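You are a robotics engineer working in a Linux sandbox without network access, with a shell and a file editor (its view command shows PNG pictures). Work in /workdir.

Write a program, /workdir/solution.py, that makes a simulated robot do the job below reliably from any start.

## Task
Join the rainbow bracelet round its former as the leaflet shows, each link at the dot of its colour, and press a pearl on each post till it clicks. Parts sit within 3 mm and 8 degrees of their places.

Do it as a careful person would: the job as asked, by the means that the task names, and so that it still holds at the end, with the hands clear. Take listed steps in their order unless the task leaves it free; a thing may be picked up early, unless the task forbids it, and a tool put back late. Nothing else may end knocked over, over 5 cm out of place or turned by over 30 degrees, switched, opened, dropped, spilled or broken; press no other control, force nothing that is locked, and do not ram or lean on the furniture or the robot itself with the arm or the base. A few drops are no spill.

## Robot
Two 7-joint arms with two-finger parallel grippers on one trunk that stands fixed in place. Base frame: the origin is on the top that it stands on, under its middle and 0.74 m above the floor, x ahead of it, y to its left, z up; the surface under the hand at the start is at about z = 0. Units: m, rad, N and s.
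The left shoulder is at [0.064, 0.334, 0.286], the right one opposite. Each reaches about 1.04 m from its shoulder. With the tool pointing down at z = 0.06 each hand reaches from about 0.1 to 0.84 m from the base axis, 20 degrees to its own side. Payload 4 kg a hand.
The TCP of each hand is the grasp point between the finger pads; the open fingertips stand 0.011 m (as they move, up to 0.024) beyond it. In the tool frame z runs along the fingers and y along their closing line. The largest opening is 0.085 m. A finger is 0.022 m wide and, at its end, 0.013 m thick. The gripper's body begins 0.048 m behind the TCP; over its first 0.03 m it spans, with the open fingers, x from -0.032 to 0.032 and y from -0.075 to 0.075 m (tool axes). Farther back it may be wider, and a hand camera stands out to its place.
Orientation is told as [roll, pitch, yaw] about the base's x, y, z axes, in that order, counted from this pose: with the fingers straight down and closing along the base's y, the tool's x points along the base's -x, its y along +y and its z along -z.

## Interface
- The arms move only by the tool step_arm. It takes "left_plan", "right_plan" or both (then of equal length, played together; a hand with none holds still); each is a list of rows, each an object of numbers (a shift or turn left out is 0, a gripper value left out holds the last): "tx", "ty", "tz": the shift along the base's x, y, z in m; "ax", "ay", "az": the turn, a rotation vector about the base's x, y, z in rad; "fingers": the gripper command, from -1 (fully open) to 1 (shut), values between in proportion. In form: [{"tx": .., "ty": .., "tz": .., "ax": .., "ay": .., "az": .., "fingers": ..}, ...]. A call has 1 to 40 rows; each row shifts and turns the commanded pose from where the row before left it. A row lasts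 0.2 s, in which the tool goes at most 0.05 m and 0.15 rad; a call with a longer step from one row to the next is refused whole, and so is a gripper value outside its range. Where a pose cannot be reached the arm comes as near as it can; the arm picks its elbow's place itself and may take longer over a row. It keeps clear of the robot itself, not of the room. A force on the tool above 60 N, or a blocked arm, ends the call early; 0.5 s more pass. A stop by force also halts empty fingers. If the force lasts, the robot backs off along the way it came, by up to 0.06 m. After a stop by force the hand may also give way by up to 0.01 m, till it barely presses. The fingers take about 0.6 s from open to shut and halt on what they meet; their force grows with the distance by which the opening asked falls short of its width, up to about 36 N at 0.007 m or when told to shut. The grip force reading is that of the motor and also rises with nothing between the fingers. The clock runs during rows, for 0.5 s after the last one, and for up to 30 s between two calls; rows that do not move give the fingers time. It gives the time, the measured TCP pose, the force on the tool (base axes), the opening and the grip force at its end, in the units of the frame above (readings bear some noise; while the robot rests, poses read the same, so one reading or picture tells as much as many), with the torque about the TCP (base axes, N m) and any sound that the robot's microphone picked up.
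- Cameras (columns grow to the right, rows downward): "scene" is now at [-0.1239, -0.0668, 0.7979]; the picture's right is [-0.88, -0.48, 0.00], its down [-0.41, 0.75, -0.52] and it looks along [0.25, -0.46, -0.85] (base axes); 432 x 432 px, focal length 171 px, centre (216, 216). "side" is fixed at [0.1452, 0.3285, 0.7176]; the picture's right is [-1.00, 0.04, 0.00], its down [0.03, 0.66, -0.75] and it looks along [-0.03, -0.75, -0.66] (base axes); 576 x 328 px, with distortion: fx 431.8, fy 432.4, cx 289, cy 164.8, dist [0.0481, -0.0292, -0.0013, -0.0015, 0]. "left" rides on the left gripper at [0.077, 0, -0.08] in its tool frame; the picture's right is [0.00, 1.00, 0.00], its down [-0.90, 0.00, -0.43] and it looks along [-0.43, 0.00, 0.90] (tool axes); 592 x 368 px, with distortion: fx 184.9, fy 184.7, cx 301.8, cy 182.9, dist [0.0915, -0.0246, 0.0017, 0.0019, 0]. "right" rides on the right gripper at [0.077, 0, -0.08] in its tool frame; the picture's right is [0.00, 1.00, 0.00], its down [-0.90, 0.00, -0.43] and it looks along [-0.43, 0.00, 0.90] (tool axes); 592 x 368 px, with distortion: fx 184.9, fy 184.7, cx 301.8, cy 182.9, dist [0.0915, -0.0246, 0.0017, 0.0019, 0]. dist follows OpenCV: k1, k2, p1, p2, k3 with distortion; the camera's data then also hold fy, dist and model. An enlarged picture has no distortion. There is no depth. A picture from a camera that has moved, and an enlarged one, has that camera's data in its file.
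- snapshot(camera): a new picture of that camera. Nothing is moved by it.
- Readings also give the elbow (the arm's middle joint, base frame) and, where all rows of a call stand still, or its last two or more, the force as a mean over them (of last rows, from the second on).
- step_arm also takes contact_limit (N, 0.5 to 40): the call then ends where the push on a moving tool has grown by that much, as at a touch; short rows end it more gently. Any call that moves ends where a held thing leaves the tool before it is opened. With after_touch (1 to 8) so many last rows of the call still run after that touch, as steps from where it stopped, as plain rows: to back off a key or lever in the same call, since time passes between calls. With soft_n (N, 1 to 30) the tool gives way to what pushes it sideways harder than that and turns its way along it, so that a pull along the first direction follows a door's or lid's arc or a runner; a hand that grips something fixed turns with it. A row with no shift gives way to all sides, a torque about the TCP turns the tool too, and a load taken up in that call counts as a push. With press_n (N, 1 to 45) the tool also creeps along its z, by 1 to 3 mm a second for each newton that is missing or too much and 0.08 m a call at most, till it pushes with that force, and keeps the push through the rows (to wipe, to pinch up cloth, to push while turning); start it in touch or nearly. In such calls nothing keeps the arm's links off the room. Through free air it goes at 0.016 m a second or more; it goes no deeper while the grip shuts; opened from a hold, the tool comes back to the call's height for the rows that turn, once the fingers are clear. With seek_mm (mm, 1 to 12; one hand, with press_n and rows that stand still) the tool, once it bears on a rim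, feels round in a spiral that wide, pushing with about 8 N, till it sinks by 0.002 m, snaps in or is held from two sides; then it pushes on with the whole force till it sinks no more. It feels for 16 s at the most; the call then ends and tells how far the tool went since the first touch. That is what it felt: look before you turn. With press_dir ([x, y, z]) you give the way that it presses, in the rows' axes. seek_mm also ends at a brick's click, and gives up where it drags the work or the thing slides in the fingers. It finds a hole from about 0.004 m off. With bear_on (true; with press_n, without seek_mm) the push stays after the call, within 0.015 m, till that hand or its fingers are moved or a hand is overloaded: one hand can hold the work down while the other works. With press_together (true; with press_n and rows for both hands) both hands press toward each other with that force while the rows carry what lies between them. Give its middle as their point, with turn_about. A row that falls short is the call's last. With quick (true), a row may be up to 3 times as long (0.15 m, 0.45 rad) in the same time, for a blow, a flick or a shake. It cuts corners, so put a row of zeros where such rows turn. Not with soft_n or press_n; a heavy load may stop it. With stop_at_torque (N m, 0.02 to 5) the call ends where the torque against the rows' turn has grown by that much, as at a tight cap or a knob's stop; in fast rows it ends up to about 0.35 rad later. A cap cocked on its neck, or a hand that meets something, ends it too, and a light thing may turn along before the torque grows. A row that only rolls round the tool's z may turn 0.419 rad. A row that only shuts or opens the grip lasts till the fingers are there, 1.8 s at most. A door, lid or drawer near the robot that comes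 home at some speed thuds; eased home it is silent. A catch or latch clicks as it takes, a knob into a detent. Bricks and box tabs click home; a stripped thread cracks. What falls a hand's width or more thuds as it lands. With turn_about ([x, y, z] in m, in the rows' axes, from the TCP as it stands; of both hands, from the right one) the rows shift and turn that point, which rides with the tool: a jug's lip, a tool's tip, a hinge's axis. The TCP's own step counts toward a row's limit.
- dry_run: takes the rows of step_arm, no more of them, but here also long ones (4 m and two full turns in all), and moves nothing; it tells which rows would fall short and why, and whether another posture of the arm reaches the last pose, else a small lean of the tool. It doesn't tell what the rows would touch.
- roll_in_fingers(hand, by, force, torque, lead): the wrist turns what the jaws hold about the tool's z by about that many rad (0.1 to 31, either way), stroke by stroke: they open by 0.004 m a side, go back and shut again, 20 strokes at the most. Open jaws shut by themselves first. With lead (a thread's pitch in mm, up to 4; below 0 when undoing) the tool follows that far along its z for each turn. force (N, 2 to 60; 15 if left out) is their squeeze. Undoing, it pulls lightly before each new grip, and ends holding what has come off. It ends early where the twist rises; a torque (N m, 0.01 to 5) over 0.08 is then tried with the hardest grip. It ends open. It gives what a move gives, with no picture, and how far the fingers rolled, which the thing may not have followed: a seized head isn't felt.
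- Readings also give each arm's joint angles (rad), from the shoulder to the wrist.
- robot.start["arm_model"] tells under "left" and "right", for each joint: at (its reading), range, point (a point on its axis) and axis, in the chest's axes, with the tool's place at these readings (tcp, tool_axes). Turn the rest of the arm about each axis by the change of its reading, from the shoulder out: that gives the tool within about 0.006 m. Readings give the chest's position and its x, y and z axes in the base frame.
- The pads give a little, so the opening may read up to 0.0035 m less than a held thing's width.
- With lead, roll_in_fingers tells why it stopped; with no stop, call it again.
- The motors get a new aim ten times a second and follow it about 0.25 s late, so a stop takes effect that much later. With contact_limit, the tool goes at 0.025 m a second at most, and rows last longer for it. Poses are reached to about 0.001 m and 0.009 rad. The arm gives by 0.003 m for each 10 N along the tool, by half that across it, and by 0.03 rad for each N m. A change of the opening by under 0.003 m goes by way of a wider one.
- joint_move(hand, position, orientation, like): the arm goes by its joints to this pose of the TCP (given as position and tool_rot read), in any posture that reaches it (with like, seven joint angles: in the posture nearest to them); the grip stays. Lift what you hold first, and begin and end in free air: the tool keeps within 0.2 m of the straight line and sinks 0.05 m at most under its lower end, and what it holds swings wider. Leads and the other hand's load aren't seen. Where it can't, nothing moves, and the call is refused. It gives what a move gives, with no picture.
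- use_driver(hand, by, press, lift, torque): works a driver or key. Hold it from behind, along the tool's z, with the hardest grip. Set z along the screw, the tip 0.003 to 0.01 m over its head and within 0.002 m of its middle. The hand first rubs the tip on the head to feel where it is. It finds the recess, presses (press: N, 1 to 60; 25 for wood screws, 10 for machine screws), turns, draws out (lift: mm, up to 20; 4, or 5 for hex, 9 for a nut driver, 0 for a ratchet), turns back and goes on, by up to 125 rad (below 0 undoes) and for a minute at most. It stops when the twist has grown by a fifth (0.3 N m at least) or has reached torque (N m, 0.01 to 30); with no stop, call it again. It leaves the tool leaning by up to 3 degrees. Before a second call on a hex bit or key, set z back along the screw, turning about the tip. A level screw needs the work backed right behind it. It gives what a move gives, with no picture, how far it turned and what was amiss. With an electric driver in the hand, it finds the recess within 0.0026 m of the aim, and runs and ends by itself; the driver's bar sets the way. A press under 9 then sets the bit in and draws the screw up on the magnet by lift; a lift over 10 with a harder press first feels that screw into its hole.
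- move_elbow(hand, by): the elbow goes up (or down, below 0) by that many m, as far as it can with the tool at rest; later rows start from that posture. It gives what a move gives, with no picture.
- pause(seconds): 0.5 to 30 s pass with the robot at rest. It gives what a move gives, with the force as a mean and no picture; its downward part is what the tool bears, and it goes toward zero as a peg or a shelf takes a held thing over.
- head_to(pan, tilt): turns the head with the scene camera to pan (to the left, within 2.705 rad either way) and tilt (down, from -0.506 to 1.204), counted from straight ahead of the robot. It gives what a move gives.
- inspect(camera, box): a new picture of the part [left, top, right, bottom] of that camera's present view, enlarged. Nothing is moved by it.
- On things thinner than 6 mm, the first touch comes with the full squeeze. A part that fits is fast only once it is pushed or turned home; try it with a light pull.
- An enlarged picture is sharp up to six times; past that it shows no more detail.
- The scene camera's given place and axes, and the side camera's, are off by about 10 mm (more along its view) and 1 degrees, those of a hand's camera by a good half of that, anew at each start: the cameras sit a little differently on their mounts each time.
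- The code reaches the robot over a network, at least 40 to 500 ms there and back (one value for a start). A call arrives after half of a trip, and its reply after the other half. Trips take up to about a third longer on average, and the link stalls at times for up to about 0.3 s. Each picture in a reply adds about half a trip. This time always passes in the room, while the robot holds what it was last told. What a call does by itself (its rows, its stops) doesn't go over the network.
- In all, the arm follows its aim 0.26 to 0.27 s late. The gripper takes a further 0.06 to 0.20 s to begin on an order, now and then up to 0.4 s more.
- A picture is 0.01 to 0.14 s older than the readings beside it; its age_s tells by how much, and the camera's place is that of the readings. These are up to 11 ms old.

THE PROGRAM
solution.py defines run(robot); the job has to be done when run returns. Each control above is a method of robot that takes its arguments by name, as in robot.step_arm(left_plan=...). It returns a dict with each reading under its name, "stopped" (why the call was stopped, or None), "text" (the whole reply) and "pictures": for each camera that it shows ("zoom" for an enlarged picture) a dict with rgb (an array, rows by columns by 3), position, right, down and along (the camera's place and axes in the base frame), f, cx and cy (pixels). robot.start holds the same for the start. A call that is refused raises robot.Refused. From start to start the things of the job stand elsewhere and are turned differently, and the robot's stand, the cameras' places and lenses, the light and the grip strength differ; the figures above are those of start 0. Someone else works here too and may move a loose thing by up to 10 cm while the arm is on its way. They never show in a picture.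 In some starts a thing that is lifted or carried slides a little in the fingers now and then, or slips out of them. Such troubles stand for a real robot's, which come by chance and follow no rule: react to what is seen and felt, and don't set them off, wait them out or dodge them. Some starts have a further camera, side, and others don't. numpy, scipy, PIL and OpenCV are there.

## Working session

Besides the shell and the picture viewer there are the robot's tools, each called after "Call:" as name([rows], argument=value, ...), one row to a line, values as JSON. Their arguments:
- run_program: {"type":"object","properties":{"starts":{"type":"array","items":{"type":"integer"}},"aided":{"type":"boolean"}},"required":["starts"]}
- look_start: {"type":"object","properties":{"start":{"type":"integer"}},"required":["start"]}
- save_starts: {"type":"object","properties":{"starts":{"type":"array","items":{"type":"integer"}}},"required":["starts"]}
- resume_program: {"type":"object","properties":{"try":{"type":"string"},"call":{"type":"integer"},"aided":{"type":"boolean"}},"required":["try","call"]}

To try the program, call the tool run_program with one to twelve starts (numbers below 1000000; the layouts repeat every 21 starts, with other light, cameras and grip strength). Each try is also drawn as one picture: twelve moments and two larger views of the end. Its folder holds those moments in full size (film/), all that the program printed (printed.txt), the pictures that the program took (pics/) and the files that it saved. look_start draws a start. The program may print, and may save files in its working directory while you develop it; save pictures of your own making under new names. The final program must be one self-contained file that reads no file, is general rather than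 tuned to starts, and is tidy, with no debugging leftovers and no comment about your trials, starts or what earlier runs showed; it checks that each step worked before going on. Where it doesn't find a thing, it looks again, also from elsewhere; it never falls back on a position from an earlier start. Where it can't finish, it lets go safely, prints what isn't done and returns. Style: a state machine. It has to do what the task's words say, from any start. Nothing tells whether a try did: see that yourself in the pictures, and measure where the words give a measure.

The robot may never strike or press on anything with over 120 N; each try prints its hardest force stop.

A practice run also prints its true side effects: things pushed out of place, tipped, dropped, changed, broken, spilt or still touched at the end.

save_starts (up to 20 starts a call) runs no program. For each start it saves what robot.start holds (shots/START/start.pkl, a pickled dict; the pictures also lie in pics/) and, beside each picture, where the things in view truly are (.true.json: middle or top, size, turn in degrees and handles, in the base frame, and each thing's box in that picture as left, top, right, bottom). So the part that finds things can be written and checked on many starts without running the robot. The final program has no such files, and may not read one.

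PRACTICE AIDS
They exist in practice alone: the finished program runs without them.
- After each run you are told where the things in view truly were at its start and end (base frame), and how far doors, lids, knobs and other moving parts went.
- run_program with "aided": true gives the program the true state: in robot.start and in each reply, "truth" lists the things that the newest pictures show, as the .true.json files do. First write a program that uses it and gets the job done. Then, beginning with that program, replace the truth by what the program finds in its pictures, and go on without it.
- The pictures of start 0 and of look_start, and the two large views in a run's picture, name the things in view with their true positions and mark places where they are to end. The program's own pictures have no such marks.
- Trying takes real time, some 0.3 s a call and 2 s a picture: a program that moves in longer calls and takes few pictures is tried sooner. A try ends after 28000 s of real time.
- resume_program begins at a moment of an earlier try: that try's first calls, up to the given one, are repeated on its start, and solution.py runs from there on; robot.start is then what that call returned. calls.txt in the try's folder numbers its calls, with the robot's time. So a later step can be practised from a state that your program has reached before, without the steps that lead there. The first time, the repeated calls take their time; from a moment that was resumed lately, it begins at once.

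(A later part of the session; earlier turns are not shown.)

```bash
cd /workdir && cat dev/src/50_planner.py
```

```text
# ---------------------------------------------------------------- planning

GRIP_PLAY, RELEASE_PLAY = 12 * MM, 8 * MM
LEAST_GAP, TRAVEL_GAP = 1.0 * MM, 12 * MM
CHANGE_COST, MOST_POSES = 1.0, 1000
LEANS, YAWS, FINE_YAWS = np.arange(-60, 61, 10) * DEG, np.arange(12) * 30 * DEG, np.arange(36) * 10 * DEG

# The fingers on a part: the grip, the tool's pose, the part's pose in the tool frame, the cost, and the posture.
Hold = namedtuple("Hold", "grip tool held cost joints", defaults=[None])
# Where a part goes, how far over that it is let go, what it costs, and whether that is its seat in the bracelet.
Goal = namedtuple("Goal", "pose drop cost is_seat")
# A way to move a part, with the posture over the goal.
Transfer = namedtuple("Transfer", "hand part hold goal joints cost")


def holds(shape, place):
    """All the ways to close the fingers on a part that lies in that pose."""
    upright, floor = tilt(place) < 25 * DEG, apply(place, shape.corners)[:, 2].min()
    for grip, spin in itertools.product(shape.grips, YAWS if shape is PEARL else YAWS[::6]):
        spun = place @ turn(z=spin)
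        closing, point, reach = spun[:3, :3] @ grip.axis, apply(place, grip.point), tip_reach(grip.width)
        if abs(closing[2]) > 0.35 or (upright and grip.low is None):
            continue
        down = unit(closing * closing[2] - UP)
        side = np.cross(closing, down)
        depth = grip.point[2] - grip.low if upright else min(point[2] - floor - 1.6 * MM, 6 * MM)
        for lean in LEANS:
            axes, options = np.column_stack([side, closing, down]) @ rotation([0, -lean, 0]), []
            sign, slope = np.copysign(1, lean), np.tan(abs(lean)) + 1e-6
            for aside, higher in grip.variants:
                # The pad's lowest corner goes where the pad's width, at the level of the point, is centred on it.
                level = depth - higher * MM
                behind, ahead = level * slope, min(level / slope, 2 * PAD_HALF_WIDTH / np.cos(lean) - level * slope)
                corner = point + level * down + side * (sign * (ahead - behind) / 2 + aside * MM)
                options.append((corner - axes @ [sign * PAD_HALF_WIDTH, 0, reach], 0.12 * (abs(aside) + 2 * higher)))
            for (up, inset, deep), edge in itertools.product(np.reshape(grip.nips, (-1, 3)) * MM, (-1, 1)):
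                tcp = point + up * place[:3, 2] - axes @ [edge * (PAD_HALF_WIDTH - inset), 0, reach - deep]
                if (tcp + axes @ [sign * PAD_HALF_WIDTH, 0, reach])[2] > floor + 0.7 * MM:
                    options.append((tcp, 1.0 + 3 * MM / inset))
            for tcp, cost in options:
                tool = pose(tcp, axes)
                held = inverse(tool) @ (spun if shape is PEARL else place)
                yield Hold(grip, tool, held, grip.cost + cost + 0.4 * abs(lean + 25 * DEG))


def raised(tools, height):
    return tools + np.multiply.outer(height, shift(z=1) - np.eye(4))


class Planner:
    """Chooses grips, viewpoints and ways that keep clear of all that the scene holds."""

    def __init__(self, scene):
        self.scene = scene
        self.shunned = []  # Working poses in which something went wrong.

    def hover(self, hand, tool, load=NO_LOAD):
        """The pose, raised to where the hand and its load (points in the tool frame) may travel."""
        centres, radii = hand_balls(round(hand.opening, 3))
        lowest = (apply(tool, np.vstack([centres, load]))[:, 2] - np.r_[radii - KEEP_OFF, np.zeros(len(load))]).min()
        over_former = norm((tool[:3, 3] - self.scene.centre)[:2]) < DISC_RADIUS + 0.06
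        level = (BRACELET_TOP if over_former else POST_HEIGHT + FELT_HEIGHT) + TRAVEL_GAP + 2 * MM
        return shift(z=max(level - lowest, 0)) @ tool

    def roomy(self, hand, tool, opening):
        """The pose, or one close beside it, in which the hand is well off the tall things, also with that opening."""
        asides = np.vstack([np.zeros(3), *polar(np.array([4, 8, 14, 22, 32])[:, None] * MM, YAWS)])
        tools = np.array([shift(*aside) @ tool for aside in asides])
        gaps = np.minimum(self.scene.tall_gaps(hand, tools, hand.opening), self.scene.tall_gaps(hand, tools, opening))
        return tools[(np.minimum(gaps, 7 * MM) - 0.1 * norm(asides)).argmax()]

    def way_over(self, hand, tool, joints, load=NO_LOAD):
        """A way to the hover over a working pose, in a posture like the given one."""
        over = self.roomy(hand, self.hover(hand, tool, load), hand.opening)
        return self.route(hand, hand.arm.follow(over[None], joints[None])[0][0], load)

    def way_out(self, hand, load=NO_LOAD):
        """The poses that lead from a working pose up to where the hand may travel."""
        over = self.hover(hand, hand.aim, load)
        return [over, self.roomy(hand, over, hand.opening)]

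    def assess(self, hand, part, tools, widths, play, prior, spare=0.0):
        """The cost of each working pose on top of its prior cost, and the posture a little over it.

        The fingers open from the widths by the play. The cost is infinite where the pose can't be taken,
        or where many others promise more. spare: by how much the gaps may be narrower than usual.
        """
        _, first, same = np.unique(np.round(np.c_[tools.reshape(-1, 16), widths], 4) + 0.0, axis=0,
                                   return_index=True, return_inverse=True)
        tools, widths, same, least = tools[first], widths[first], same.ravel(), LEAST_GAP - spare
        promise, (low, tall) = np.full(len(tools), np.inf), np.full((2, len(tools)), np.inf)
        np.minimum.at(promise, same, prior)
        tips = tools[:, 2, 3] + tools[:, 2, 2] * tip_reach(widths) - np.abs(tools[:, 2, 0]) * PAD_HALF_WIDTH
        free = (tools[:, 2, 2] < -0.4) & (tips > least)
        for width, more, height in itertools.product(np.unique(widths), (0, play), (0, 50 * MM)):
            chosen = free & (widths == width)
            tall[chosen] = np.minimum(tall[chosen], self.scene.tall_gaps(hand, raised(tools[chosen], height), width + more))
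            free &= tall > least - spare
        free[np.argsort(np.where(free, promise, np.inf))[MOST_POSES:]] = False
        for width, height in itertools.product(np.unique(widths), (0, 8 * MM, 20 * MM)):
            chosen = free & (widths == width)
            low[chosen] = np.minimum(low[chosen], self.scene.low_gaps(raised(tools[chosen], height), width + play, part))
            free &= low > least
        cost, joints = np.full(len(tools), np.inf), np.zeros((len(tools), 7))
        if free.any():
            below, posture = hand.arm.solve(tools[free])
            joints[free], reached = hand.arm.follow(raised(tools[free], 50 * MM), below)
            arm = np.minimum(self.scene.arm_gaps(hand, below), self.scene.arm_gaps(hand, joints[free]))
            gap = np.minimum(tall[free], arm)
            tight = np.exp(-low[free] / (2 * MM)) + np.exp(-gap / (10 * MM)) + np.exp(-gap / (2.5 * MM))
            cost[free] = np.where(reached & (arm > least), posture + 1.2 * tight, np.inf)
        for tool in self.shunned:
            cost += 1.5 * (norm(tools[:, :3, 3] - tool[:3, 3]) < 20 * MM) * (np.abs(tools - tool)[:, :3, :3].max((1, 2)) < 0.25)
        return prior + cost[same], joints[same]

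    def grasps(self, hand, part):
        """The holds that the hand can take, each with its whole cost and its posture."""
        options = list(holds(part.shape, part.pose))
        if not options:
            return []
        grips, tools, _, costs, _ = zip(*options)
        costs, postures = self.assess(hand, part, np.array(tools), np.array([grip.width for grip in grips]), GRIP_PLAY, np.array(costs))
        costs += 0.08 * np.abs(postures - hand.joints).max(1)
        return [hold._replace(cost=cost, joints=joints) for hold, cost, joints in zip(options, costs, postures) if np.isfinite(cost)]

    def transfer(self, hand, part, grasps, goals, spare=0.0):
        """The best way to bring a part to one of the goals with one of the grasps; None if there is none."""
        if not grasps or not goals:
            return None
        places = np.array([shift(z=goal.drop) @ goal.pose for goal in goals])
        puts = (places @ np.array([inverse(hold.held) for hold in grasps])[:, None]).reshape(-1, 4, 4)
        widths, starts = (np.repeat(values, len(goals), 0) for values in zip(*[(hold.grip.width, hold.joints) for hold in grasps]))
        prior = np.add.outer([hold.cost for hold in grasps], [goal.cost for goal in goals]).ravel()
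        costs, joints = self.assess(hand, part, puts, widths, RELEASE_PLAY, prior, spare)
        costs += 0.2 * np.abs(joints - starts).max(1)
        best = costs.argmin()
        if np.isinf(costs[best]):
            return None
        return Transfer(hand, part, grasps[best // len(goals)], goals[best % len(goals)], joints[best], costs[best])

    def stopovers(self, hand, part, seats):
        """Goals on free spots of the table, from which the hand can bring the part to its seat with a new grip."""
        options = [hold._replace(tool=shift(z=seat.drop) @ hold.tool, cost=hold.cost + seat.cost)
                   for seat in seats[:3] for hold in holds(part.shape, seat.pose)]
        grips, tools, _, costs, _ = zip(*options)
        costs = self.assess(hand, part, np.array(tools), np.array([grip.width for grip in grips]), RELEASE_PLAY, np.array(costs))[0]
        chosen = []
        for k in np.argsort(costs):
            if np.isfinite(costs[k]) and all(np.abs(tools[k] - tools[other])[:3, :3].max() > 0.3 for other in chosen):
                chosen.append(k)
        places = [pose(spot, rotation(yaw * UP)) for spot in self.scene.free_spots(part) for yaw in YAWS]
        totals, each = np.full(len(places), np.inf), np.ones(len(places))
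        for k in chosen[:3] if places else ():
            picks = np.array(places) @ inverse(options[k].held)
            totals = np.minimum(totals, self.assess(hand, part, picks, each * grips[k].width, GRIP_PLAY, each * costs[k])[0])
        return [Goal(places[k], 0.0, totals[k], False) for k in np.argsort(totals)[:60] if np.isfinite(totals[k])]

    def rightings(self, part):
        """Goals on free spots where a fallen part, let go, settles on its foot; or on its side, if it is upside down."""
        settled = 90 * DEG * (tilt(part.pose) > 120 * DEG)
        askew = np.array([0, 10, 20] if part.shape is PEARL else [0, 10]) * DEG
        return [Goal(resting(part.shape, pose(spot) @ turn(z=yaw) @ turn(y=sign * (settled + more)), spot[2]), 0.5 * MM, 3 + 4 * more, False)
                for spot, yaw, sign, more in itertools.product(self.scene.free_spots(part)[:2], YAWS, (-1, 1), askew)]

    def choose(self, hands, parts, seats):
        """The best next move toward one of the seats: straight there, or to where it can be gripped anew.

        The first of the hands is at work; the other costs more, as they have to change places.
        """
        grasps = functools.lru_cache(maxsize=None)(self.grasps)

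        def moves():
            for hand, part in itertools.product(hands, parts):
                yield self.transfer(hand, part, grasps(hand, part), seats), CHANGE_COST * (hand is not hands[0])
            for part, last in itertools.product(parts[:2], hands):
                stopovers = self.stopovers(last, part, seats)
                for first in hands:
                    changes = (first is not hands[0]) + (last is not first)
                    yield self.transfer(first, part, grasps(first, part), stopovers), CHANGE_COST * changes
            for hand, part in itertools.product(hands, parts):
                if tilt(part.pose) > 25 * DEG:
                    yield self.transfer(hand, part, grasps(hand, part), self.rightings(part)), CHANGE_COST * (hand is not hands[0])

        best, least, content = None, np.inf, 2.0
        for move, extra in moves():
            if move and move.cost + extra < least:
                best, least = move, move.cost + extra
            content += 1.0 / len(parts)
            if least < content:
                break
        return best

    def press(self, hand, pearl):
        """The best pose in which the shut fingertips bear on a pearl, and the posture over it."""
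        corners, tools, prior = apply(pearl.pose, PEARL.corners), [], []
        for yaw, lean, back in itertools.product(FINE_YAWS, np.arange(-30, 31, 7.5) * DEG, (0, 4, 7)):
            axes = tool_axes(yaw, lean)
            touch = corners[(corners @ axes[:, 2]).argmin()]
            tools.append(pose(touch - axes @ [-np.sign(lean) * back * MM, 0, tip_reach(0.0)], axes))
            prior.append(2 * abs(lean) + 0.1 * back)
        costs, joints = self.assess(hand, pearl, np.array(tools), np.zeros(len(tools)), 0.0, np.array(prior))
        best = (costs + 0.2 * np.abs(joints - hand.joints).max(1)).argmin()
        if np.isinf(costs[best]):
            raise Hindered("the fingertips can't get at the pearl")
        return tools[best], joints[best]

    def way_to_look(self, hand, target, distance, radius=0.0, unlike=()):
        """A way to where the camera sees a target of that radius, turned unlike earlier poses; or None."""
        ray = np.array([-np.sin(18 * DEG), 0, np.cos(18 * DEG)])
        turns = list(itertools.product(np.arange(12) * 30 * DEG, np.array([-20, 0, -40, 15, -60]) * DEG, (1.0, 1.3)))
        tools = np.array([pose(target, tool_axes(yaw, lean)) @ shift(*-(hand.camera_on_tool[:3, 3] + ray * distance * farther))
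                          for yaw, lean, farther in turns])
        joints, cost = hand.arm.solve(tools)
        eyes = carried(tools, hand.camera_on_tool[None, :3, 3])
        rim = target + polar(radius, np.arange(8) * 45 * DEG)
        hidden = 1 - self.scene.in_sight(eyes, np.vstack([rim, [target] * 4]), hand).mean(1)
        cost += 6 * hidden + [0.8 * abs(lean + 18 * DEG) + 3 * (farther - 1) for _, lean, farther in turns]
        cost += 0.3 * np.abs(joints - hand.joints).max(1)
        for tool in unlike:
            cost += 4 * np.maximum(1 - Rotation.from_matrix(tools[:, :3, :3] @ tool[:3, :3].T).magnitude() / (70 * DEG), 0)
        cost[(self.scene.travel_gaps(hand, joints) < TRAVEL_GAP) | (hidden > 0.6)] = np.inf
        for best in np.argsort(cost)[:min(4, np.isfinite(cost).sum())]:
            with contextlib.suppress(Hindered):
                return self.route(hand, joints[best])
        return None

    def route(self, hand, goal_joints, load=NO_LOAD):
        """Postures on a free way to the given one; from each to the next all joints move evenly."""
        ends = np.array([hand.joints, goal_joints])
        end_tools, end_gaps = hand.arm.forward(ends)[0], self.scene.travel_gaps(hand, ends, load)

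        def clear(joints):
            away = norm(hand.arm.forward(joints)[0][:, None, :3, 3] - end_tools[:, :3, 3])
            needed = np.minimum((end_gaps - 2 * MM + 0.1 * away).min(1), TRAVEL_GAP)
            return self.scene.travel_gaps(hand, joints, load) >= needed

        def detours():
            tools = [shift(z=height) @ tool for tool in end_tools for height in (0.02, 0.05, 0.1, 0.2, 0.3)]
            tools += [tool @ shift(z=-back) for tool in end_tools for back in (0.06, 0.15)]
            seeds = list(np.repeat(ends, 5, axis=0)) + list(np.repeat(ends, 2, axis=0))
            for share in (0.0, 0.25, 0.5, 0.75, 1.0):
                seed, place = np.array([1 - share, share]) @ ends, np.array([1 - share, share]) @ end_tools[:, :3, 3]
                for twist, height, aside in itertools.product({0.0, share, 1.0}, (0.01, 0.08, 0.2, 0.33),
                                                              [np.zeros(3), *polar([0.06, 0.14] * 4, np.arange(8) * 45 * DEG)]):
                    seeds.append(np.r_[seed[:6], np.array([1 - twist, twist]) @ ends[:, 6]])
                    tools.append(pose(place + aside + height * UP, hand.arm.forward(seeds[-1][None])[0][0, :3, :3]))
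            joints, reached = hand.arm.follow(np.array(tools), seeds)
            return joints[reached & clear(joints)]

        @functools.lru_cache(maxsize=None)
        def passable(a, b):
            return clear(np.linspace(nodes[a], nodes[b], int(np.abs(nodes[b] - nodes[a]).max() / 0.02) + 2)).all()

        nodes = ends
        if not passable(0, 1):
            nodes = np.vstack([ends, detours()])
        tips = hand.arm.forward(nodes)[0][:, :3, 3]
        turns, moves = np.abs(nodes[:, None] - nodes).max(2), norm(tips[:, None] - tips)
        legs = turns + 2 * moves + 0.2 * (turns > 0)
        # A load is carried low, so that it has not far to fall.
        climb = 15 * bool(len(load)) * np.maximum(tips[:, 2] - end_tools[:, 2, 3].max(), 0)
        lengths = legs[0][:, None] + legs + legs[1] + np.maximum.outer(climb, climb)
        first, last = (clear(np.linspace(end, nodes, 8).reshape(-1, 7)).reshape(8, -1).all(0) for end in ends)
        lengths[~np.outer(first, last)] = np.inf
        ways = np.argsort(lengths, axis=None)[:np.isfinite(lengths).sum()]
        for way in ways[np.unique(np.geomspace(1, len(ways), 400).astype(int)) - 1] if len(ways) else ():
            a, b = divmod(way, len(nodes))
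            if passable(0, a) and passable(b, 1) and passable(a, b):
                return [joints for m, n in ((0, a), (a, b), (b, 1)) if m != n
                        for joints in np.linspace(nodes[m], nodes[n], int(max(turns[m, n] / 1.6, moves[m, n] / 0.22)) + 2)[1:]]
        raise Hindered("there is no free way")
```

```bash
cd /workdir && cat dev/src/55_lookout.py
```

```text
# ---------------------------------------------------------------- looking

GOOD_FIT = 0.55
# How far a part may be from a first guess: three shifts in mm and three turns in degrees.
ON_LEVEL_GROUND, ANYHOW = (3, 3, 0.3, 0.4, 0.4, 10), (4, 4, 4, 15, 15, 15)
IN_SEAT, IN_FINGERS, SLID = (1, 1, 0.6, 1.5, 1.5, 2), (0.6, 0.3, 0.6, 1, 1.5, 1), (2, 0.5, 2, 1.5, 8, 1.5)


def best_fit(fits):
    return max(fits, key=lambda fit: fit.score, default=Fit(None, 0.0))


def mismatch(part, place):
    """How far the part's joints, or a pearl's foot, lie from where that pose would have them: aside and above."""
    points = np.zeros((1, 3)) if part.shape is PEARL else part.shape.joints
    offsets = apply(part.pose, points) - apply(place, points)
    return norm(offsets[:, :2]).max(), offsets[:, 2].max()


class Lookout:
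    """Takes pictures and keeps the scene up to date with them."""

    def __init__(self, robot, scene, planner):
        self.robot, self.scene, self.planner = robot, scene, planner

    def head_view(self):
        return View(self.robot.snapshot(camera="scene")["pictures"]["scene"])

    def scan_for_former(self):
        """Roughly where the former stands; the head turns till it sees it."""
        place = spot_former(self.head_view())
        for pan, tilt_down in itertools.product((0.0, -1.1, 1.1, -2.2, 2.2), (1.05, 0.6)):
            if place is None:
                self.robot.head_to(pan=pan, tilt=tilt_down)
                place = spot_former(self.head_view())
        return place

    def views_round(self, hand, target, distances, radius):
        """Bring the camera to one viewpoint after another, each turned unlike those before."""
        taken = []
        for distance in distances:
            way = self.planner.way_to_look(hand, target, distance, radius, taken)
            if way:
                hand.swing(way)
                taken.append(hand.pose)
                yield distance

    def calibrate(self, hand, centre):
        """Measure how the hand's camera sits, and the former's pose as that camera tells it; None if that fails."""
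        scene, sightings, overviews, centre = self.scene, [], [self.head_view()], centre.copy()
        for distance in self.views_round(hand, centre, (0.4, 0.19, 0.19, 0.19, 0.4, 0.22, 0.4, 0.25), 0.06):
            view = hand.look(centre, 0.16 if sightings else 0.22)
            found = find_former(view)
            if found:
                former = found[0]
                sightings.append((view, found[1]))
                centre[:] = former[:3, 3]
            if distance > 0.3:
                overviews.append(hand.look())
            if scene.leaflet is None and sightings:
                scene.leaflet = find_leaflet(overviews, centre)
            if len(sightings) >= 4 and distance > 0.3:
                hand.mount, former, misfit = calibrate(sightings, former)
                if misfit < 0.7:
                    for view in overviews[1:]:
                        view.remount(hand.mount)
                    if not any(other.calibrated for other in scene.hands):
                        scene.leaflet = find_leaflet(overviews, centre)
                    hand.calibrated = True
                    return former
        return None

    def search(self, hand, wanted):
        """Look for all parts whose places aren't known; look farther afield as long as none of those wanted is found."""
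        scene = self.scene
        afield = [scene.centre + polar(0.22, angle) for angle in np.arange(6) * 60 * DEG]
        for target, distances in [(scene.centre, (0.4, 0.4, 0.4))] + [(target, (0.3, 0.3)) for target in afield]:
            for _ in self.views_round(hand, target, distances, 0.15):
                self.survey(hand)
                if all(part.pose is not None for part in scene.parts):
                    return
            if any(part.pose is not None for part in wanted):
                return

    def survey(self, hand):
        """Note the bare table and the parts that can be seen from here."""
        scene, view = self.scene, hand.look()
        table = table_mask(view, scene.centre)
        self.note_bare_table(view, table)

        def plausible(points):
            known = [part.middle for part in scene.known_parts] + list(dot_places(scene.former))
            return [point for point in points if norm(point - scene.centre) < 0.6 and norm(point - known).min() > 7 * MM
                    and scene.in_sight(view.eye, point, hand)]

        fallen = []
        for kind in (*RING_COLOURS, "pearl"):
            missing = [part for part in scene.parts if part.kind == kind and part.pose is None]
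            points = plausible(spot_pearls(view) if kind == "pearl" else spot_links(view, kind)) if missing else []
            for point in points[:len(missing) + 2]:
                if missing:
                    close = hand.look(point, 0.09)
                    fit, standing = self.identify(close, kind, point)
                    if fit.score > GOOD_FIT:
                        part = missing.pop()
                        part.pose = fit.pose
                        fallen += [] if standing else [part]
        for part in fallen:
            self.examine(hand, part)

    def note_bare_table(self, view, table):
        scene, steps = self.scene, np.arange(-0.3, 0.301, 0.02)
        spots = np.array([(x, y, 0) for x in steps for y in steps]) + (*scene.centre[:2], scene.table)
        round_about = np.vstack([polar(radius, np.arange(12) * 30 * DEG) for radius in (0.01, 0.03, 0.05)])
        bare = View.sample(table, view.project(spots[:, None] + round_about)).mean(1) > 0.97
        scene.bare_table = np.vstack([scene.bare_table, spots[bare]])

    def identify(self, view, kind, point):
        """The pose of a part that is seen near a point, and whether it plainly stands upright on table or felt."""
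        scene = self.scene
        aside = norm((point - scene.centre)[:2]) > DISC_RADIUS + 0.01
        ground = View.sample(view.hsv[..., 2], view.project(point * [1, 1, 0] + polar(0.014, np.arange(12) * 30 * DEG)))
        if kind == "pearl":
            white = View.sample(view.hsv[..., 2], view.project(point)[None])[0]
            on_felt = np.median(ground) < 0.55 * white
            floor = scene.table + (FELT_HEIGHT * on_felt if aside else DISC_HEIGHT)
            middle = view.on_plane(view.project(point), floor + PEARL.middle[2])
            return fit_shape([view], kind, shift(*middle - PEARL.middle), (3, 3, 0.3, 0.4, 0.4, 0.1)), aside and on_felt
        guesses = link_guesses(view, kind, point, scene.table + DISC_HEIGHT * (not aside))
        upright = best_fit(fit_shape([view], kind, guess, ON_LEVEL_GROUND) for guess in guesses[:2])
        if upright.score > 0.62:
            return upright, aside
        return best_fit(fit_shape([view], kind, guess, ANYHOW) for guess in guesses), False

    def examine(self, hand, part):
        """Find out from two sides how a part lies that may have fallen over."""
        point, part.pose = part.middle, None
        views = [hand.look(point, 0.07) for _ in self.views_round(hand, point, (0.2, 0.2), 0.02)]
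        if part.shape is PEARL:
            turns = [np.eye(4), turn(x=180 * DEG)] + [turn(z=yaw) @ turn(y=90 * DEG) for yaw in np.arange(8) * 45 * DEG]
            guesses = [shift(*point) @ turned @ shift(*-PEARL.middle) for turned in turns]
        else:
            guesses = [guess for view in views for guess in link_guesses(view, part.kind, point, point[2] - LINK_HEIGHT / 2)]
        fit = best_fit(fit_shape(views, part.kind, guess, ANYHOW, others=self.scene.known_parts) for guess in guesses)
        part.pose = fit.pose if fit.score > GOOD_FIT else None

    def find_again(self, hand, part):
        """The part's pose, as seen from right over it; None if it is no longer there."""
        view = hand.look(part.middle, 0.07)
        others = [other for other in self.scene.known_parts if other is not part]
        freedom = (3, 3, 0.3, 0.4, 0.4, 0.1) if part.shape is PEARL else ON_LEVEL_GROUND
        fit = fit_shape([view], part.kind, part.pose, freedom, (2.5,) + WIDE_SEARCH, others)
        return fit.pose if fit.score > GOOD_FIT else None

    def find_in_fingers(self, hand, part, held):
        """The part's pose in the tool frame; None if it isn't seen there."""
        view = hand.look(apply(hand.pose @ held, part.shape.middle), 0.06)
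        axes = view.tool[:3, :3]
        fit = fit_shape([view], part.kind, view.tool @ held, IN_FINGERS, NARROW_SEARCH, axes=axes)
        if fit.score < 0.72:
            middle = apply(held, part.shape.middle)
            slides = [shift(*middle + (x * MM, 0, z * MM)) @ turn(y=angle * DEG) @ shift(*-middle) @ held
                      for x, z, angle in itertools.product((0, -3, 3), (0, 3), (0, -14, 14))]
            slid = best_fit(fit_shape([view], part.kind, view.tool @ slide, SLID, axes=axes) for slide in slides)
            fit = slid if slid.score > fit.score + 0.06 else fit
        return inverse(view.tool) @ fit.pose if fit.score > 0.45 else None

    def measure_seated(self, views, parts):
        """Bring the poses of parts in the bracelet up to date; return those that aren't seen there."""
        unseen = []
        for part in parts:
            others = [other for other in self.scene.known_parts if other is not part and other.seated]
            fit = fit_shape(views, part.kind, part.pose, IN_SEAT, WIDE_SEARCH[1:], others)
            if fit.score > 0.45:
                part.pose = fit.pose
            else:
                unseen.append(part)
        return unseen
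```

```bash
cd /workdir && cat dev/src/60_job.py
```

```text
# ---------------------------------------------------------------- the job

CLEAR_HEIGHT = 0.34
TOUCH_FORCE, CLICK_FORCES = 4.0, (14.0, 25.0)
MOST_ATTEMPTS, MOST_TROUBLES = 12, 40
# Where a part is aimed on each further try to set it over its posts or pins.
TRIALS = np.array([(0, 0, 0), (0, 0, 0), *polar(0.9 * MM, np.array([0, 180, 90, 270]) * DEG)])

Step = namedtuple("Step", "name kind seat")


class Job:
    """The state machine. Each state is a method that does one thing, checks it, and returns the next state."""

    def __init__(self, robot):
        readings = dict(robot.start)
        self.robot, self.hands = robot, [Hand(robot, side, readings) for side in ("left", "right")]
        self.scene = Scene(self.hands)
        self.planner = Planner(self.scene)
        self.lookout = Lookout(robot, self.scene, self.planner)
        self.rough_centre, self.formers = None, {}
        self.step = self.transfer = None
        self.risked = None  # The working pose that the hand is bound for, to be shunned if that goes wrong.
        self.bracelet_views = []
        self.attempts, self.troubles, self.trial = Counter(), 0, 0

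    def run(self):
        state = self.get_ready
        while state:
            try:
                state = state()
            except (Hindered, self.robot.Refused) as trouble:
                print(f"{state.__name__}: {trouble}")
                self.troubles += 1
                state = self.recover if self.troubles < MOST_TROUBLES + 3 else None
        left = [step.name for step in self.open_steps()] if self.scene.former is not None else ["the former wasn't found"]
        print("Not done: " + ", ".join(left) if left else "The bracelet is finished.")

    @property
    def hand(self):
        """The hand at work; the other is parked."""
        return self.hands[0]

    @property
    def load(self):
        return apply(self.transfer.hold.held, self.transfer.part.shape.corners[::3])

    def steps(self):
        """The leaflet's steps. Of the posts, those in the tightest corner get their pearls first."""
        former = self.scene.former
        posts = sorted(enumerate(pearl_seats(former), 1), key=lambda post: self.scene.tall_distance(post[1][:3, 3]).round(2))
        return ([Step(f"{colour} link", colour, seat_of(former, colour)) for colour in ("red", *LEAFLET_ORDER)]
                + [Step(f"pearl {number}", "pearl", seat) for number, seat in posts])

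    def seated_in(self, step):
        return [part for part in self.scene.known_parts
                if part.seated and part.kind == step.kind and mismatch(part, step.seat)[0] < 12 * MM]

    def open_steps(self):
        return [step for step in self.steps() if not any(part.clicked or step.kind != "pearl" for part in self.seated_in(step))]

    def loose_parts(self):
        return [part for part in self.scene.parts if part.kind == self.step.kind and not part.seated]

    def seats(self):
        """The ways in which the part of this step can be left in its seat.

        Close by something tall, the hand gains room if the part leans away from it; let go, the part rights itself.
        """
        kind, seat = self.step.kind, self.scene.on_posts(self.step.kind, self.step.seat)
        if kind == "pearl":
            angles = np.arange(72) * 5 * DEG
            tightest = angles[self.scene.tall_distance(apply(seat, polar(0.01, angles))).argmin()]
            return ([Goal(seat @ turn(z=yaw), 0.0, 0.0, True) for yaw in YAWS]
                    + [Goal(seat @ turn(z=tightest + yaw) @ turn(x=roll, y=-askew), 4 * MM, 1 + 6 * np.hypot(roll, askew), True)
                       for yaw, roll, askew in itertools.product(*np.array([(-4, 0, 4), (-5, 0, 5), (10, 12.5, 15)]) * DEG)])
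        if kind in POST_COLOURS:
            return [Goal(resting(POST_LINK, seat @ turn(y=-askew), seat[2, 3]), 0.0, 9 * askew, True) for askew in (0, 5 * DEG, 8 * DEG)]
        # Fingers on a hole link's ends have to let go over its neighbours; it then slides down the posts.
        return [Goal(seat, drop, 30 * drop, True) for drop in (0.0, 11.5 * MM)]

    def park(self, hand):
        hand.swing(self.planner.route(hand, np.r_[PARKED, hand.joints[6]]))

    def set_fingers(self, opening):
        """Open or shut the empty fingers, where there is room for that."""
        hand = self.hand
        roomy = self.planner.roomy(hand, hand.aim, opening)
        if not np.allclose(roomy, hand.aim):
            hand.move([roomy], 8 * MM)
        hand.open(opening)

    def measure_load(self):
        """See how the part sits in the fingers; tell whether it is seen there."""
        hand, (_, part, hold, *_) = self.hand, self.transfer
        held = self.lookout.find_in_fingers(hand, part, hold.held)
        if held is not None:
            self.transfer, part.pose = self.transfer._replace(hold=hold._replace(held=held)), hand.pose @ held
        return held is not None

    def redirect(self, goals, spare=0.0):
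        """Make the best of these goals that of the part in the fingers; tell whether one of them can be reached."""
        hand, (_, part, hold, *_) = self.hand, self.transfer
        transfer = self.planner.transfer(hand, part, [hold._replace(cost=0.0, joints=hand.joints)], goals, spare)
        self.transfer = transfer or self.transfer
        return transfer is not None

    def press_till_click(self):
        hand = self.hand
        for force in CLICK_FORCES:
            if "snap" not in hand.heard:
                hand.feel([shift(z=-force * MM) @ hand.aim], force, 2 * MM)
        return "snap" in hand.heard

    # ---- states: getting ready

    def get_ready(self):
        """Raise both hands, find the former with the head, and park the arm that stands nearer to it."""
        for hand in self.hands:
            if hand.pose[2, 3] < CLEAR_HEIGHT:
                hand.rise(CLEAR_HEIGHT - hand.pose[2, 3])
        self.rough_centre = self.lookout.scan_for_former()
        if self.rough_centre is None:
            for hand in self.hands:
                self.park(hand)
            self.rough_centre = self.lookout.scan_for_former()
        if self.rough_centre is None:
            return None
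        self.hands.sort(key=lambda hand: -norm(hand.arm.foot - self.rough_centre))
        self.park(self.hands[1])
        return self.take_over

    def take_over(self):
        """Let the working hand measure the former, once, and see the scene as its camera does."""
        scene, hand = self.scene, self.hand
        if not hand.calibrated:
            self.formers[hand] = self.lookout.calibrate(hand, self.rough_centre)
            if not hand.calibrated:
                raise Hindered("the former's dots could not be measured")
        earlier, scene.former, self.bracelet_views = scene.former, self.formers[hand], []
        if earlier is None:
            starter = scene.links["red"]
            starter.pose, starter.seated = seat_of(scene.former, "red"), True
            return self.choose
        for part in scene.known_parts:
            part.pose = scene.former @ inverse(earlier) @ part.pose
        return self.choose

    def change_hands(self):
        self.park(self.hand)
        self.hands.reverse()
        return self.take_over

    # ---- states: moving one part

    def choose(self):
        """Plan the next move for the first step that is still open."""
        steps = self.open_steps()
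        links = [step for step in steps if step.kind != "pearl"]
        steps = [step for step in links[:1] or steps if self.attempts[step.name] < MOST_ATTEMPTS]
        if not steps or self.troubles >= MOST_TROUBLES:
            return self.check_all
        self.step = steps[0]
        self.attempts[self.step.name] += 1
        if self.seated_in(self.step):
            return self.press_on
        parts = sorted((part for part in self.loose_parts() if part.pose is not None),
                       key=lambda part: norm(part.middle - self.step.seat[:3, 3]))
        self.transfer = self.planner.choose(self.hands, parts, self.seats()) if parts else None
        if self.transfer is None:
            return self.search
        return self.approach if self.transfer.hand is self.hand else self.change_hands

    def search(self):
        self.scene.forget_loose_parts()
        self.set_fingers(FULL_OPENING)
        self.lookout.search(self.hand, self.loose_parts())
        return self.choose

    def approach(self):
        """Bring the open fingers over the part and see whether it still lies as planned."""
        hand, (_, part, hold, *_) = self.hand, self.transfer
        self.set_fingers(hold.grip.width + GRIP_PLAY)
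        self.risked = hold.tool
        hand.swing(self.planner.way_over(hand, hold.tool, hold.joints))
        planned = part.pose = hold.tool @ hold.held
        part.pose = self.lookout.find_again(hand, part)
        if part.pose is None:
            return self.search
        return self.pick if mismatch(part, planned)[0] < 3.5 * MM else self.choose

    def pick(self):
        hand, (_, part, hold, *_) = self.hand, self.transfer
        tool = part.pose @ inverse(hold.held)
        if hand.feel([shift(z=-6 * MM) @ self.planner.hover(hand, tool), tool], TOUCH_FORCE):
            hand.grip()
            if -3 * MM < hand.opening - hold.grip.width < 1.5 * MM:
                self.risked, self.trial = None, 0
                hand.move(self.planner.way_out(hand, self.load), 8 * MM)
                return self.carry
            hand.open(hold.grip.width + GRIP_PLAY)
        raise Hindered(f"the fingers did not close on the {part.kind} part as planned")

    def carry(self):
        hand, (_, _, hold, goal, joints, _) = self.hand, self.transfer
        self.risked = shift(z=goal.drop) @ goal.pose @ inverse(hold.held)
        hand.swing(self.planner.way_over(hand, self.risked, joints, self.load))
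        return self.align

    def align(self):
        """See how the part sits in the fingers and where the posts stand, and aim accordingly."""
        hand, scene, goal = self.hand, self.scene, self.transfer.goal
        if not self.measure_load():
            return self.let_go
        part = self.transfer.part
        if goal.is_seat and part.shape is not POST_LINK:
            view = hand.look(scene.centre + LINK_HEIGHT * UP, 0.12)
            view.screens.append(Part(part.kind, part.pose).hides)
            self.lookout.measure_seated(self.bracelet_views + [view], [scene.links[colour] for colour in POST_COLOURS])
            goal = goal._replace(pose=scene.on_posts(part.kind, goal.pose))
        return self.set_down if self.redirect([goal], LEAST_GAP) else self.replan

    def replan(self):
        """Find another goal for the part as it is held."""
        self.trial += 1
        if self.trial < len(TRIALS) and (self.redirect(self.seats())
                                         or self.redirect(self.planner.stopovers(self.hand, self.transfer.part, self.seats()))):
            return self.carry
        return self.let_go

    def set_down(self):
        """Lower the part by touch. How deep it gets tells whether it has gone over its posts or pins."""
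        hand, (_, part, hold, goal, *_) = self.hand, self.transfer
        tool = shift(*TRIALS[self.trial] + goal.drop * UP) @ goal.pose @ inverse(hold.held)
        over = self.planner.hover(hand, tool, self.load)
        self.bracelet_views = []
        hand.feel([shift(z=-6 * MM) @ over, shift(z=0 if goal.drop else -4 * MM) @ tool], TOUCH_FORCE, 2.5 * MM)
        short = hand.pose[2, 3] - tool[2, 3]
        if goal.is_seat and part.shape is PEARL and not goal.drop:
            done = short < 4 * MM and self.press_till_click()
        else:
            done = short < (1.8 * MM if goal.is_seat else 4 * MM)
        if done:
            return self.release
        hand.move(self.planner.way_out(hand, self.load), 6 * MM)
        self.trial += 1
        return self.align if self.trial < len(TRIALS) else self.let_go

    def release(self):
        hand, (_, part, hold, goal, *_) = self.hand, self.transfer
        hand.open(hold.grip.width + RELEASE_PLAY)
        part.pose = self.scene.on_posts(part.kind, self.step.seat) if goal.is_seat else goal.pose
        part.seated, part.clicked, self.risked = goal.is_seat, "snap" in hand.heard, None
        hand.move(self.planner.way_out(hand), 6 * MM)
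        if goal.is_seat:
            return self.inspect
        return self.search if goal.drop else self.choose

    def press_on(self):
        """Press a pearl that sits loosely on its post with the shut fingertips."""
        hand, pearl = self.hand, self.seated_in(self.step)[0]
        self.risked, joints = self.planner.press(hand, pearl)
        self.set_fingers(0.0)
        hand.swing(self.planner.way_over(hand, self.risked, joints))
        hand.heard, self.bracelet_views = "", []
        hand.feel([shift(z=-6 * MM) @ self.planner.hover(hand, self.risked), shift(z=-5 * MM) @ self.risked], TOUCH_FORCE, 2.5 * MM)
        pearl.clicked = abs(hand.pose[2, 3] - self.risked[2, 3]) < 4 * MM and self.press_till_click()
        if not pearl.clicked:
            raise Hindered("the pearl did not click")
        self.risked = None
        hand.move(self.planner.way_out(hand), 6 * MM)
        return self.choose

    # ---- states: checking and recovering

    def misplaced(self, views):
        """The parts of the bracelet that these pictures don't show in their seats."""
        seated = [(part, step.seat) for step in self.steps() for part in self.seated_in(step)]
        unseen = self.lookout.measure_seated(views, [part for part, _ in seated])
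        return [part for part, seat in seated if part in unseen
                or np.any(np.array(mismatch(part, seat)) > (3 * MM, 6 * MM if part.shape is PEARL else 1.5 * MM))]

    def inspect(self):
        self.bracelet_views = [self.hand.look(self.scene.centre + LINK_HEIGHT * UP, 0.12)]
        return self.inspect_closely if self.transfer.part in self.misplaced(self.bracelet_views) else self.choose

    def inspect_closely(self):
        """Look at the bracelet from two sides; what isn't in its seat counts as a loose part again."""
        hand, centre = self.hand, self.scene.centre + LINK_HEIGHT * UP
        self.set_fingers(FULL_OPENING)
        self.bracelet_views = [hand.look(centre, 0.12) for _ in self.lookout.views_round(hand, centre, (0.19, 0.19), 0.05)]
        for part in self.misplaced(self.bracelet_views):
            print(f"the {part.kind} part isn't in its seat")
            part.pose, part.seated, part.clicked = None, False, False
        return self.choose

    def recover(self):
        """After a step that failed: go on with what is still held, or get the fingers free and look at everything anew."""
        hand = self.hand
        hand.rest()
        if self.risked is not None:
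            self.planner.shunned.append(self.risked)
            self.risked = None
        if self.scene.former is None:
            return self.get_ready
        if not hand.calibrated:
            return self.take_over
        if hand.grip_width is not None and hand.opening > 3 * MM:
            hand.grip_width = hand.opening
            hand.move(self.planner.way_out(hand, self.load), 6 * MM)
            return self.replan if self.measure_load() else self.let_go
        hand.grip_width = None
        hand.move(self.planner.way_out(hand), 6 * MM)
        self.scene.forget_loose_parts()
        return self.inspect_closely

    def let_go(self):
        """Put whatever the fingers hold gently down on the bare table."""
        hand, (_, part, hold, *_) = self.hand, self.transfer
        part.pose = hand.pose @ hold.held
        places = [resting(part.shape, pose(spot) @ turn(z=yaw) @ shift(*-part.middle) @ part.pose, spot[2])
                  for spot in self.scene.free_spots(part) for yaw in YAWS]
        if self.redirect([Goal(place, 5 * MM, 0.0, False) for place in places], LEAST_GAP):
            tool = self.transfer.goal.pose @ inverse(hold.held)
            hand.swing(self.planner.way_over(hand, tool, self.transfer.joints, self.load))
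        hand.feel([shift(z=-hand.pose[2, 3]) @ hand.aim], TOUCH_FORCE, 3 * MM)
        hand.open(hand.opening + RELEASE_PLAY)
        return self.recover

    def check_all(self):
        """Look over the finished work once more, then take the hand away."""
        before = len(self.open_steps())
        self.inspect_closely()
        if len(self.open_steps()) > before and self.troubles < MOST_TROUBLES:
            return self.choose
        next(self.lookout.views_round(self.hand, self.scene.centre, (0.4, 0.3), 0.0), None)
        return None


def run(robot):
    Job(robot).run()
```

```bash
cd /workdir && cat dev/t16.py dev/off.py dev/devtrace.py dev/brief.sh dev/load.py dev/fallen.py; ls dev runs | head -120; nproc
```

```text
from off import *
import time,sys,json,glob
def full(n):
    st=pickle.load(open(f'/workdir/shots/{n}/start.pkl','rb'))
    c,red={12:((0.1552,-0.340),45),20:((0.1552,-0.340),45),8:((0.4296,0.05),180)}.get(n%21,((0.1552,-0.2688),45))
    job=make(n,c,red); return job
job=full(12); sc=job.scene; sc.leaflet=pose((0.34,-0.16,0),rotation([0,0,50*DEG]))
for k,(x,y,a) in dict(orange=(.222,-.489,50),blue=(.116,-.152,72),green=(.11,-.214,-135),yellow=(.101,-.43,83),purple=(.327,-.564,64)).items(): sc.links[k].pose=pose((x,y,0),rotation([0,0,a*DEG]))
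for k,p in enumerate(sc.pearls): p.pose=pose((.246+.0265*k,-.218-.0424*k,0.005))
sc.bare_table=np.array([(x,y,0) for x in np.arange(0.16,0.4,.02) for y in np.arange(-.6,-.42,.02)])
job.hands.reverse()
while job.open_steps():
    job.step=job.open_steps()[0]; t0=time.time(); parts=job.loose_parts(); t=job.planner.choose(job.hands,parts,job.seats())
    if t is None: print(job.step.name,'none'); break
    put=shift(z=t.goal.drop)@t.goal.pose@inverse(t.hold.held); L=lambda T:round(np.degrees(np.arctan2(-T[2,0],-T[2,2])))
    w=t.hold.grip.width; m=apply(t.hold.held,t.hold.grip.point)
    print(job.step.name,t.hand.side,'seat' if t.goal.is_seat else 'stage','w',round(w*1e3),'lean',L(t.hold.tool),L(put),'drop',t.goal.drop,'cost',round(t.cost,2),'tall',[round(sc.tall_gaps(t.hand,raised(put[None],h),o)[0]*1e3,1) for h in(0,.05) for o in (w,w+.008)],'low',round(sc.low_gaps(put[None],w+.008,t.part)[0]*1e3,1),'a,b',np.round([11-abs(m[0])*1e3,(tip_reach(w)-m[2])*1e3],1),f'{time.time()-t0:.1f}s')
    if t.hand is not job.hand: job.hands.reverse()
    t.part.pose=job.step.seat if t.goal.is_seat else t.goal.pose; t.part.seated=t.part.clicked=t.goal.is_seat
    if t.part.kind=='pearl' and t.goal.drop:
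        T,q=job.planner.press(t.hand,t.part); print('  press lean',L(T),sc.tall_gaps(t.hand,T[None],0)*1e3)
"""offline scene helper"""
from core import *
import pickle
class FakeRobot:
    class Refused(Exception): pass
    def __init__(s,n): s.start=pickle.load(open(f'/workdir/shots/{n}/start.pkl','rb'))
def make(n,centre,red,seated=('red',),leaflet=None):
    job=Job(FakeRobot(n)); sc=job.scene
    sc.former=pose((*centre,DISC_HEIGHT),rotation([0,0,red*DEG]))
    sc.leaflet=leaflet if leaflet is not None else pose((centre[0]+0.2,centre[1]+0.2,0),rotation([0,0,45*DEG]))
    for c in seated: sc.links[c].pose,sc.links[c].seated=seat_of(sc.former,c),True
    return job
"""Development wrapper: runs core.run with logging into log.txt / data.pkl (not part of the final program)."""
import sys,time,pickle,traceback,functools
sys.path.insert(0,'/workdir/dev')
import core
from core import *
def show(T): return None if T is None else '('+' '.join(f'{x:.1f}' for x in T[:3,3]*1e3)+' | '+' '.join(f'{x:.1f}' for x in Rotation.from_matrix(T[:3,:3]).as_euler('xyz',degrees=True))+')'
def run(robot,hook=None):
    LOG=open('log.txt','w'); D=dict(views=[],fits=[]); J=[None]; calls=[0]
    def now(): return J[0].hands[0].readings['time'] if J[0] else 0
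    def log(*a): print(f'{now():6.1f} c{calls[0]}',*a,file=LOG,flush=True)
    class R:
        Refused=robot.Refused; start=robot.start
        def __getattr__(s,n):
            def f(**k):
                calls[0]+=1
                try: r=getattr(robot,n)(**k)
                except robot.Refused as e:
                    log('  REFUSED',n,str(e)[:150])
                    if n=='joint_move':
                        h=[x for x in J[0].hands if x.side==k['hand']][0]; G=h.arm.forward(np.array([k['like']]))[0][0]
                        log('     from',np.round(h.joints,3).tolist(),'to',np.round(k['like'],3).tolist(),'open',h.opening,show(h.pose),show(G))
                        S=[h.aim]+interpolate(h.aim,G,0.03,0.1); rows=[dict(zip(('tx','ty','tz','ax','ay','az'),np.concatenate(difference(a,b)).tolist())) for a,b in zip(S,S[1:])][:40]
                        try: log('     dry',len(rows),robot.dry_run(**{h.side+'_plan':rows})['text'][:700].replace('\n',' / '))
                        except Exception as e2: log('dry failed',e2)
                    raise
                h=[l for l in r['text'].splitlines() if l.startswith('heard')]
                if h or (r.get('stopped') and 'as much as was asked' not in r['stopped']): log('    <',n,'stopped:',str(r.get('stopped'))[:160] if 'as much as' not in str(r.get('stopped')) else '',*h)
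                return r
            return f
    def wrap(cls,name,after):
        f=getattr(cls,name)
        @functools.wraps(f)
        def g(*a,**k):
            t=time.process_time(); r=f(*a,**k); after(r,time.process_time()-t,*a,**k); return r
        setattr(cls,name,g)
    for n in 'get_ready take_over change_hands choose search approach pick carry align set_down release inspect inspect_closely recover let_go check_all press_on replan'.split():
        if not hasattr(Job,n): continue
        def mk(n,f):
            @functools.wraps(f)
            def g(s):
                J[0]=s; log(n.upper(),s.hand.side[0],s.step.name if s.step else '')
                if hook: hook(s,n,log)
                try: return f(s)
                except Hindered as e: log('  !! Hindered',e); raise
            return g
        setattr(Job,n,mk(n,getattr(Job,n)))
    def looked(v,dt,h,point=None,span=0):
        v.id=len(D['views']); D['views'].append(dict(png=cv2.imencode('.png',v.rgb)[1],told=v.told,focal=v.focal,centre=v.centre,dist=v.distortion,opening=h.opening,tool=v.tool,mount=h.mount,side=h.side,truth=h.readings.get('truth'),call=calls[0],time=now()))
    wrap(Hand,'look',looked)
    def fitted(r,dt,views,kind,start,freedom,spreads=None,others=(),axes=np.eye(3)):
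        D['fits'].append(dict(views=[v.id for v in views],kind=kind,start=start,freedom=freedom,pose=r.pose,score=r.score,others=[(o.kind,o.pose) for o in others],by=sys._getframe(2).f_code.co_name))
    wrap(core,'fit_shape',fitted)
    def lastfits(n0): return ' '.join(f"{f['score']:.2f}" for f in D['fits'][n0:][:8])
    mark=[0]
    def since():
        s=lastfits(mark[0]); mark[0]=len(D['fits']); return f"v{len(D['views'])-1} [{s}]"
    def rel(T): return show(inverse(J[0].scene.former)@T) if T is not None else None
    wrap(core,'calibrate',lambda r,dt,*a: log('  calibrated',np.round(r[0]*1e3,1),show(r[1]),round(r[2],2)))
    wrap(core,'find_leaflet',lambda r,dt,*a: log('  leaflet',show(r),f'{dt:.1f}s'))
    wrap(Lookout,'identify',lambda r,dt,s,v,kind,p: log('  identify',kind,show(r[0].pose),r[1],since()))
    wrap(Lookout,'examine',lambda r,dt,s,h,part: log('  examine',part.kind,show(part.pose),since()))
    wrap(Lookout,'find_again',lambda r,dt,s,h,part: log('  again',show(r),'was',show(part.pose),since()))
    def infing(r,dt,s,h,part,held):
        if r is None: return log('  in fingers: none',since())
        d=apply(r,part.shape.middle)-apply(held,part.shape.middle)
        log('  in fingers moved',np.round(d*1e3,1),np.round(difference(held,r)[1]/DEG,1),f'open {h.opening*1e3:.1f}',since())
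    wrap(Lookout,'find_in_fingers',infing)
    def measured(r,dt,s,views,parts):
        o=[]
        for p in parts:
            seat=min((st.seat for st in J[0].steps() if st.kind==p.kind),key=lambda S:norm(S[:3,3]-p.pose[:3,3])); a,b=mismatch(p,seat); o.append(f"{p.kind[:2]}{'?' if p in r else ''} {a*1e3:.1f}/{b*1e3:.1f}")
        n0=mark[0]; mark[0]=len(D['fits']); log('  ring',' '.join(o),[v.id for v in views],' '.join(f"{f['score']:.2f}" for f in D['fits'][n0:]),f'{dt:.1f}s')
    wrap(Lookout,'measure_seated',measured)
    def chosen(t,dt,*a):
        if t is None: return log('  no plan',f'{dt:.1f}s')
        pick=t.hold.tool
        log(f"  plan {t.hand.side} {'seat' if t.goal.is_seat else 'STAGE '+show(t.goal.pose)} w{t.hold.grip.width*1e3:.0f} tilt {tilt(t.goal.pose)/DEG:.0f} lean {np.degrees(np.arctan2(-pick[2,0],-pick[2,2])):.0f} drop {t.goal.drop*1e3:.0f} cost {t.cost:.2f} {dt:.1f}s")
    wrap(Planner,'choose',chosen)
    def felt(r,dt,h,goals,force,length=0):
        d=difference(goals[-1],h.pose); log(f'  feel {force} reached {r} off',np.round(d[0]*1e3,1),np.round(d[1]/DEG,1),'F',h._read('ft_force'),f'open {h.opening*1e3:.1f}')
    wrap(Hand,'feel',felt)
    wrap(Hand,'grip',lambda r,dt,h: log(f'  gripped {h.opening*1e3:.1f}'))
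    try: core.run(R())
    except Exception: log(traceback.format_exc()); print(traceback.format_exc()[-600:])
    finally:
        log('END'); pickle.dump(D,open('data.pkl','wb'))
#!/bin/bash
# usage: brief.sh NNN  -> one block per start with the unusual log lines
for d in /workdir/runs/$1_start*; do echo "== $(basename $d) $(tail -1 $d/log.txt | cut -c1-16) hands:$(grep -c CHANGE_HANDS $d/log.txt) stage:$(grep -c 'plan .* STAGE' $d/log.txt) setdowns:$(grep -c SET_DOWN $d/log.txt) picks:$(grep -c PICK $d/log.txt) searches:$(grep -c SEARCH $d/log.txt) close:$(grep -c CLOSELY $d/log.txt) | $(tail -1 $d/printed.txt | cut -c1-80)"; grep -E "REFUSED|!!|LET_GO|Traceback|Error|no plan|none|again None|examine|stopped: [a-z]|heard: [^s]" $d/log.txt | cut -c1-${2:-170} | head -${3:-8}; done
from viz import *
import pickle
def load(n,s):
    D=pickle.load(open(f'/workdir/runs/{n}_start{s}/data.pkl','rb')); V=[]
    for d in D['views']:
        T=d['told']; rgb=cv2.imdecode(d['png'],1)
        v=View(dict(rgb=rgb,right=T[:3,0],down=T[:3,1],along=T[:3,2],position=T[:3,3],f=d['focal'][0],fy=d['focal'][1],cx=d['centre'][0]+.5,cy=d['centre'][1]+.5,dist=d['dist']),d['mount'])
        v.tool=d['tool']; v.screens=[hand_cover(v.tool,d['opening'])]; v.d=d; V.append(v)
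    return V,D['fits']
from load import *
def cases(n='027',starts=(42,43,44,45,46,50)):
    """per start: views, overview ids, and list of (truth, far view, close views)"""
    for s in starts:
        V,F=load(n,s); L=[l for l in open(f'/workdir/runs/{n}_start{s}/log.txt')]
        c0=int([l for l in L if 'CHECK_ALL' in l][0].split()[1][1:])
        cal=[l for l in L if 'calibrated' in l][0]; f=[float(x) for x in cal.split('(')[1].split(')')[0].replace('|','').split()]
        former=pose(np.array(f[:3])*MM,rotation(UP*f[5]*DEG))
        lf=[float(x) for x in [l for l in L if 'leaflet' in l][-1].split('(')[1].split(')')[0].replace('|','').split()]; leaflet=pose(np.array(lf[:3])*MM,rotation(UP*lf[5]*DEG))
        late=[v for v in V if v.d['call']>c0]; over=[v for v in late if v.focal[0]<250]; zoom=[v for v in late if v.focal[0]>=250]
        T={}
        for v in over:
            for t in v.d['truth']:
                if t['name'] in('pearl cap','bracelet link') and all(norm(np.array(t['centre'])-k)>.004 for k in T): T[tuple(t['centre'])]=t
        out=[]; rest=zoom[len(T):]
        for t,far in zip(T.values(),zoom):
            close=[]
            while rest and t.get('tilt') and norm(rest[0].project(np.array(t['centre']))-[296,184])<45: close.append(rest.pop(0))
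            out.append((t,far,close))
        yield s,former,leaflet,over,out
def crop(v,c,span=0.03,size=160,im=None):
    u=v.project(np.array(c)); h=span/2*v.pixels_per_metre(np.array(c)); k=size/(2*h)
    return cv2.warpAffine(v.rgb if im is None else im,np.array([[k,0,-k*(u[0]-h)],[0,k,-k*(u[1]-h)]]),(size,size),flags=cv2.INTER_CUBIC)
dev:
__pycache__
brief.sh
build.py
cal1.py
cal8.pkl
cal8b.pkl
cols.py
core.py
data.py
devtrace.py
diag.py
diag2.py
dims.py
dims2.py
ex2.py
ex3.py
exp.py
fallen.py
ko.py
ko2.py
ko3.py
ko_all.pkl
lay.py
lib.py
load.py
mont.py
off.py
plantest.py
plot.py
solution_trace.py
src
sub.py
t1.py
t10.py
t11.py
t12.py
t13.py
t14.py
t15.py
t16.py
t17.py
t18.py
t19.py
t2.py
t20.py
t21.py
t22.py
t23.py
t24.py
t3.py
t4.py
t5.py
t6.py
t7.py
t8.py
t9.py
viz.py

runs:
002_start1
003_start1
005_start1
006_start8
007_start8
008_start1
009_start1
010_start8
011_start8
012_start8
013_start8
014_start8
015_start8
016_start8
017_start8
018_start12
019_start23
019_start24
019_start27
019_start29
019_start30
019_start32
019_start33
019_start36
019_start38
019_start40
020_start23
020_start24
020_start29
020_start33
021_start25
021_start26
021_start28
021_start31
021_start33
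021_start34
021_start35
021_start37
021_start39
021_start41
021_start54
021_start62
022_start33
023_start23
023_start24
023_start25
023_start26
023_start28
023_start34
023_start35
023_start37
024_start23
024_start29
024_start33
025_start23
025_start29
025_start33
026_start25
026_start29
026_start33
2
```

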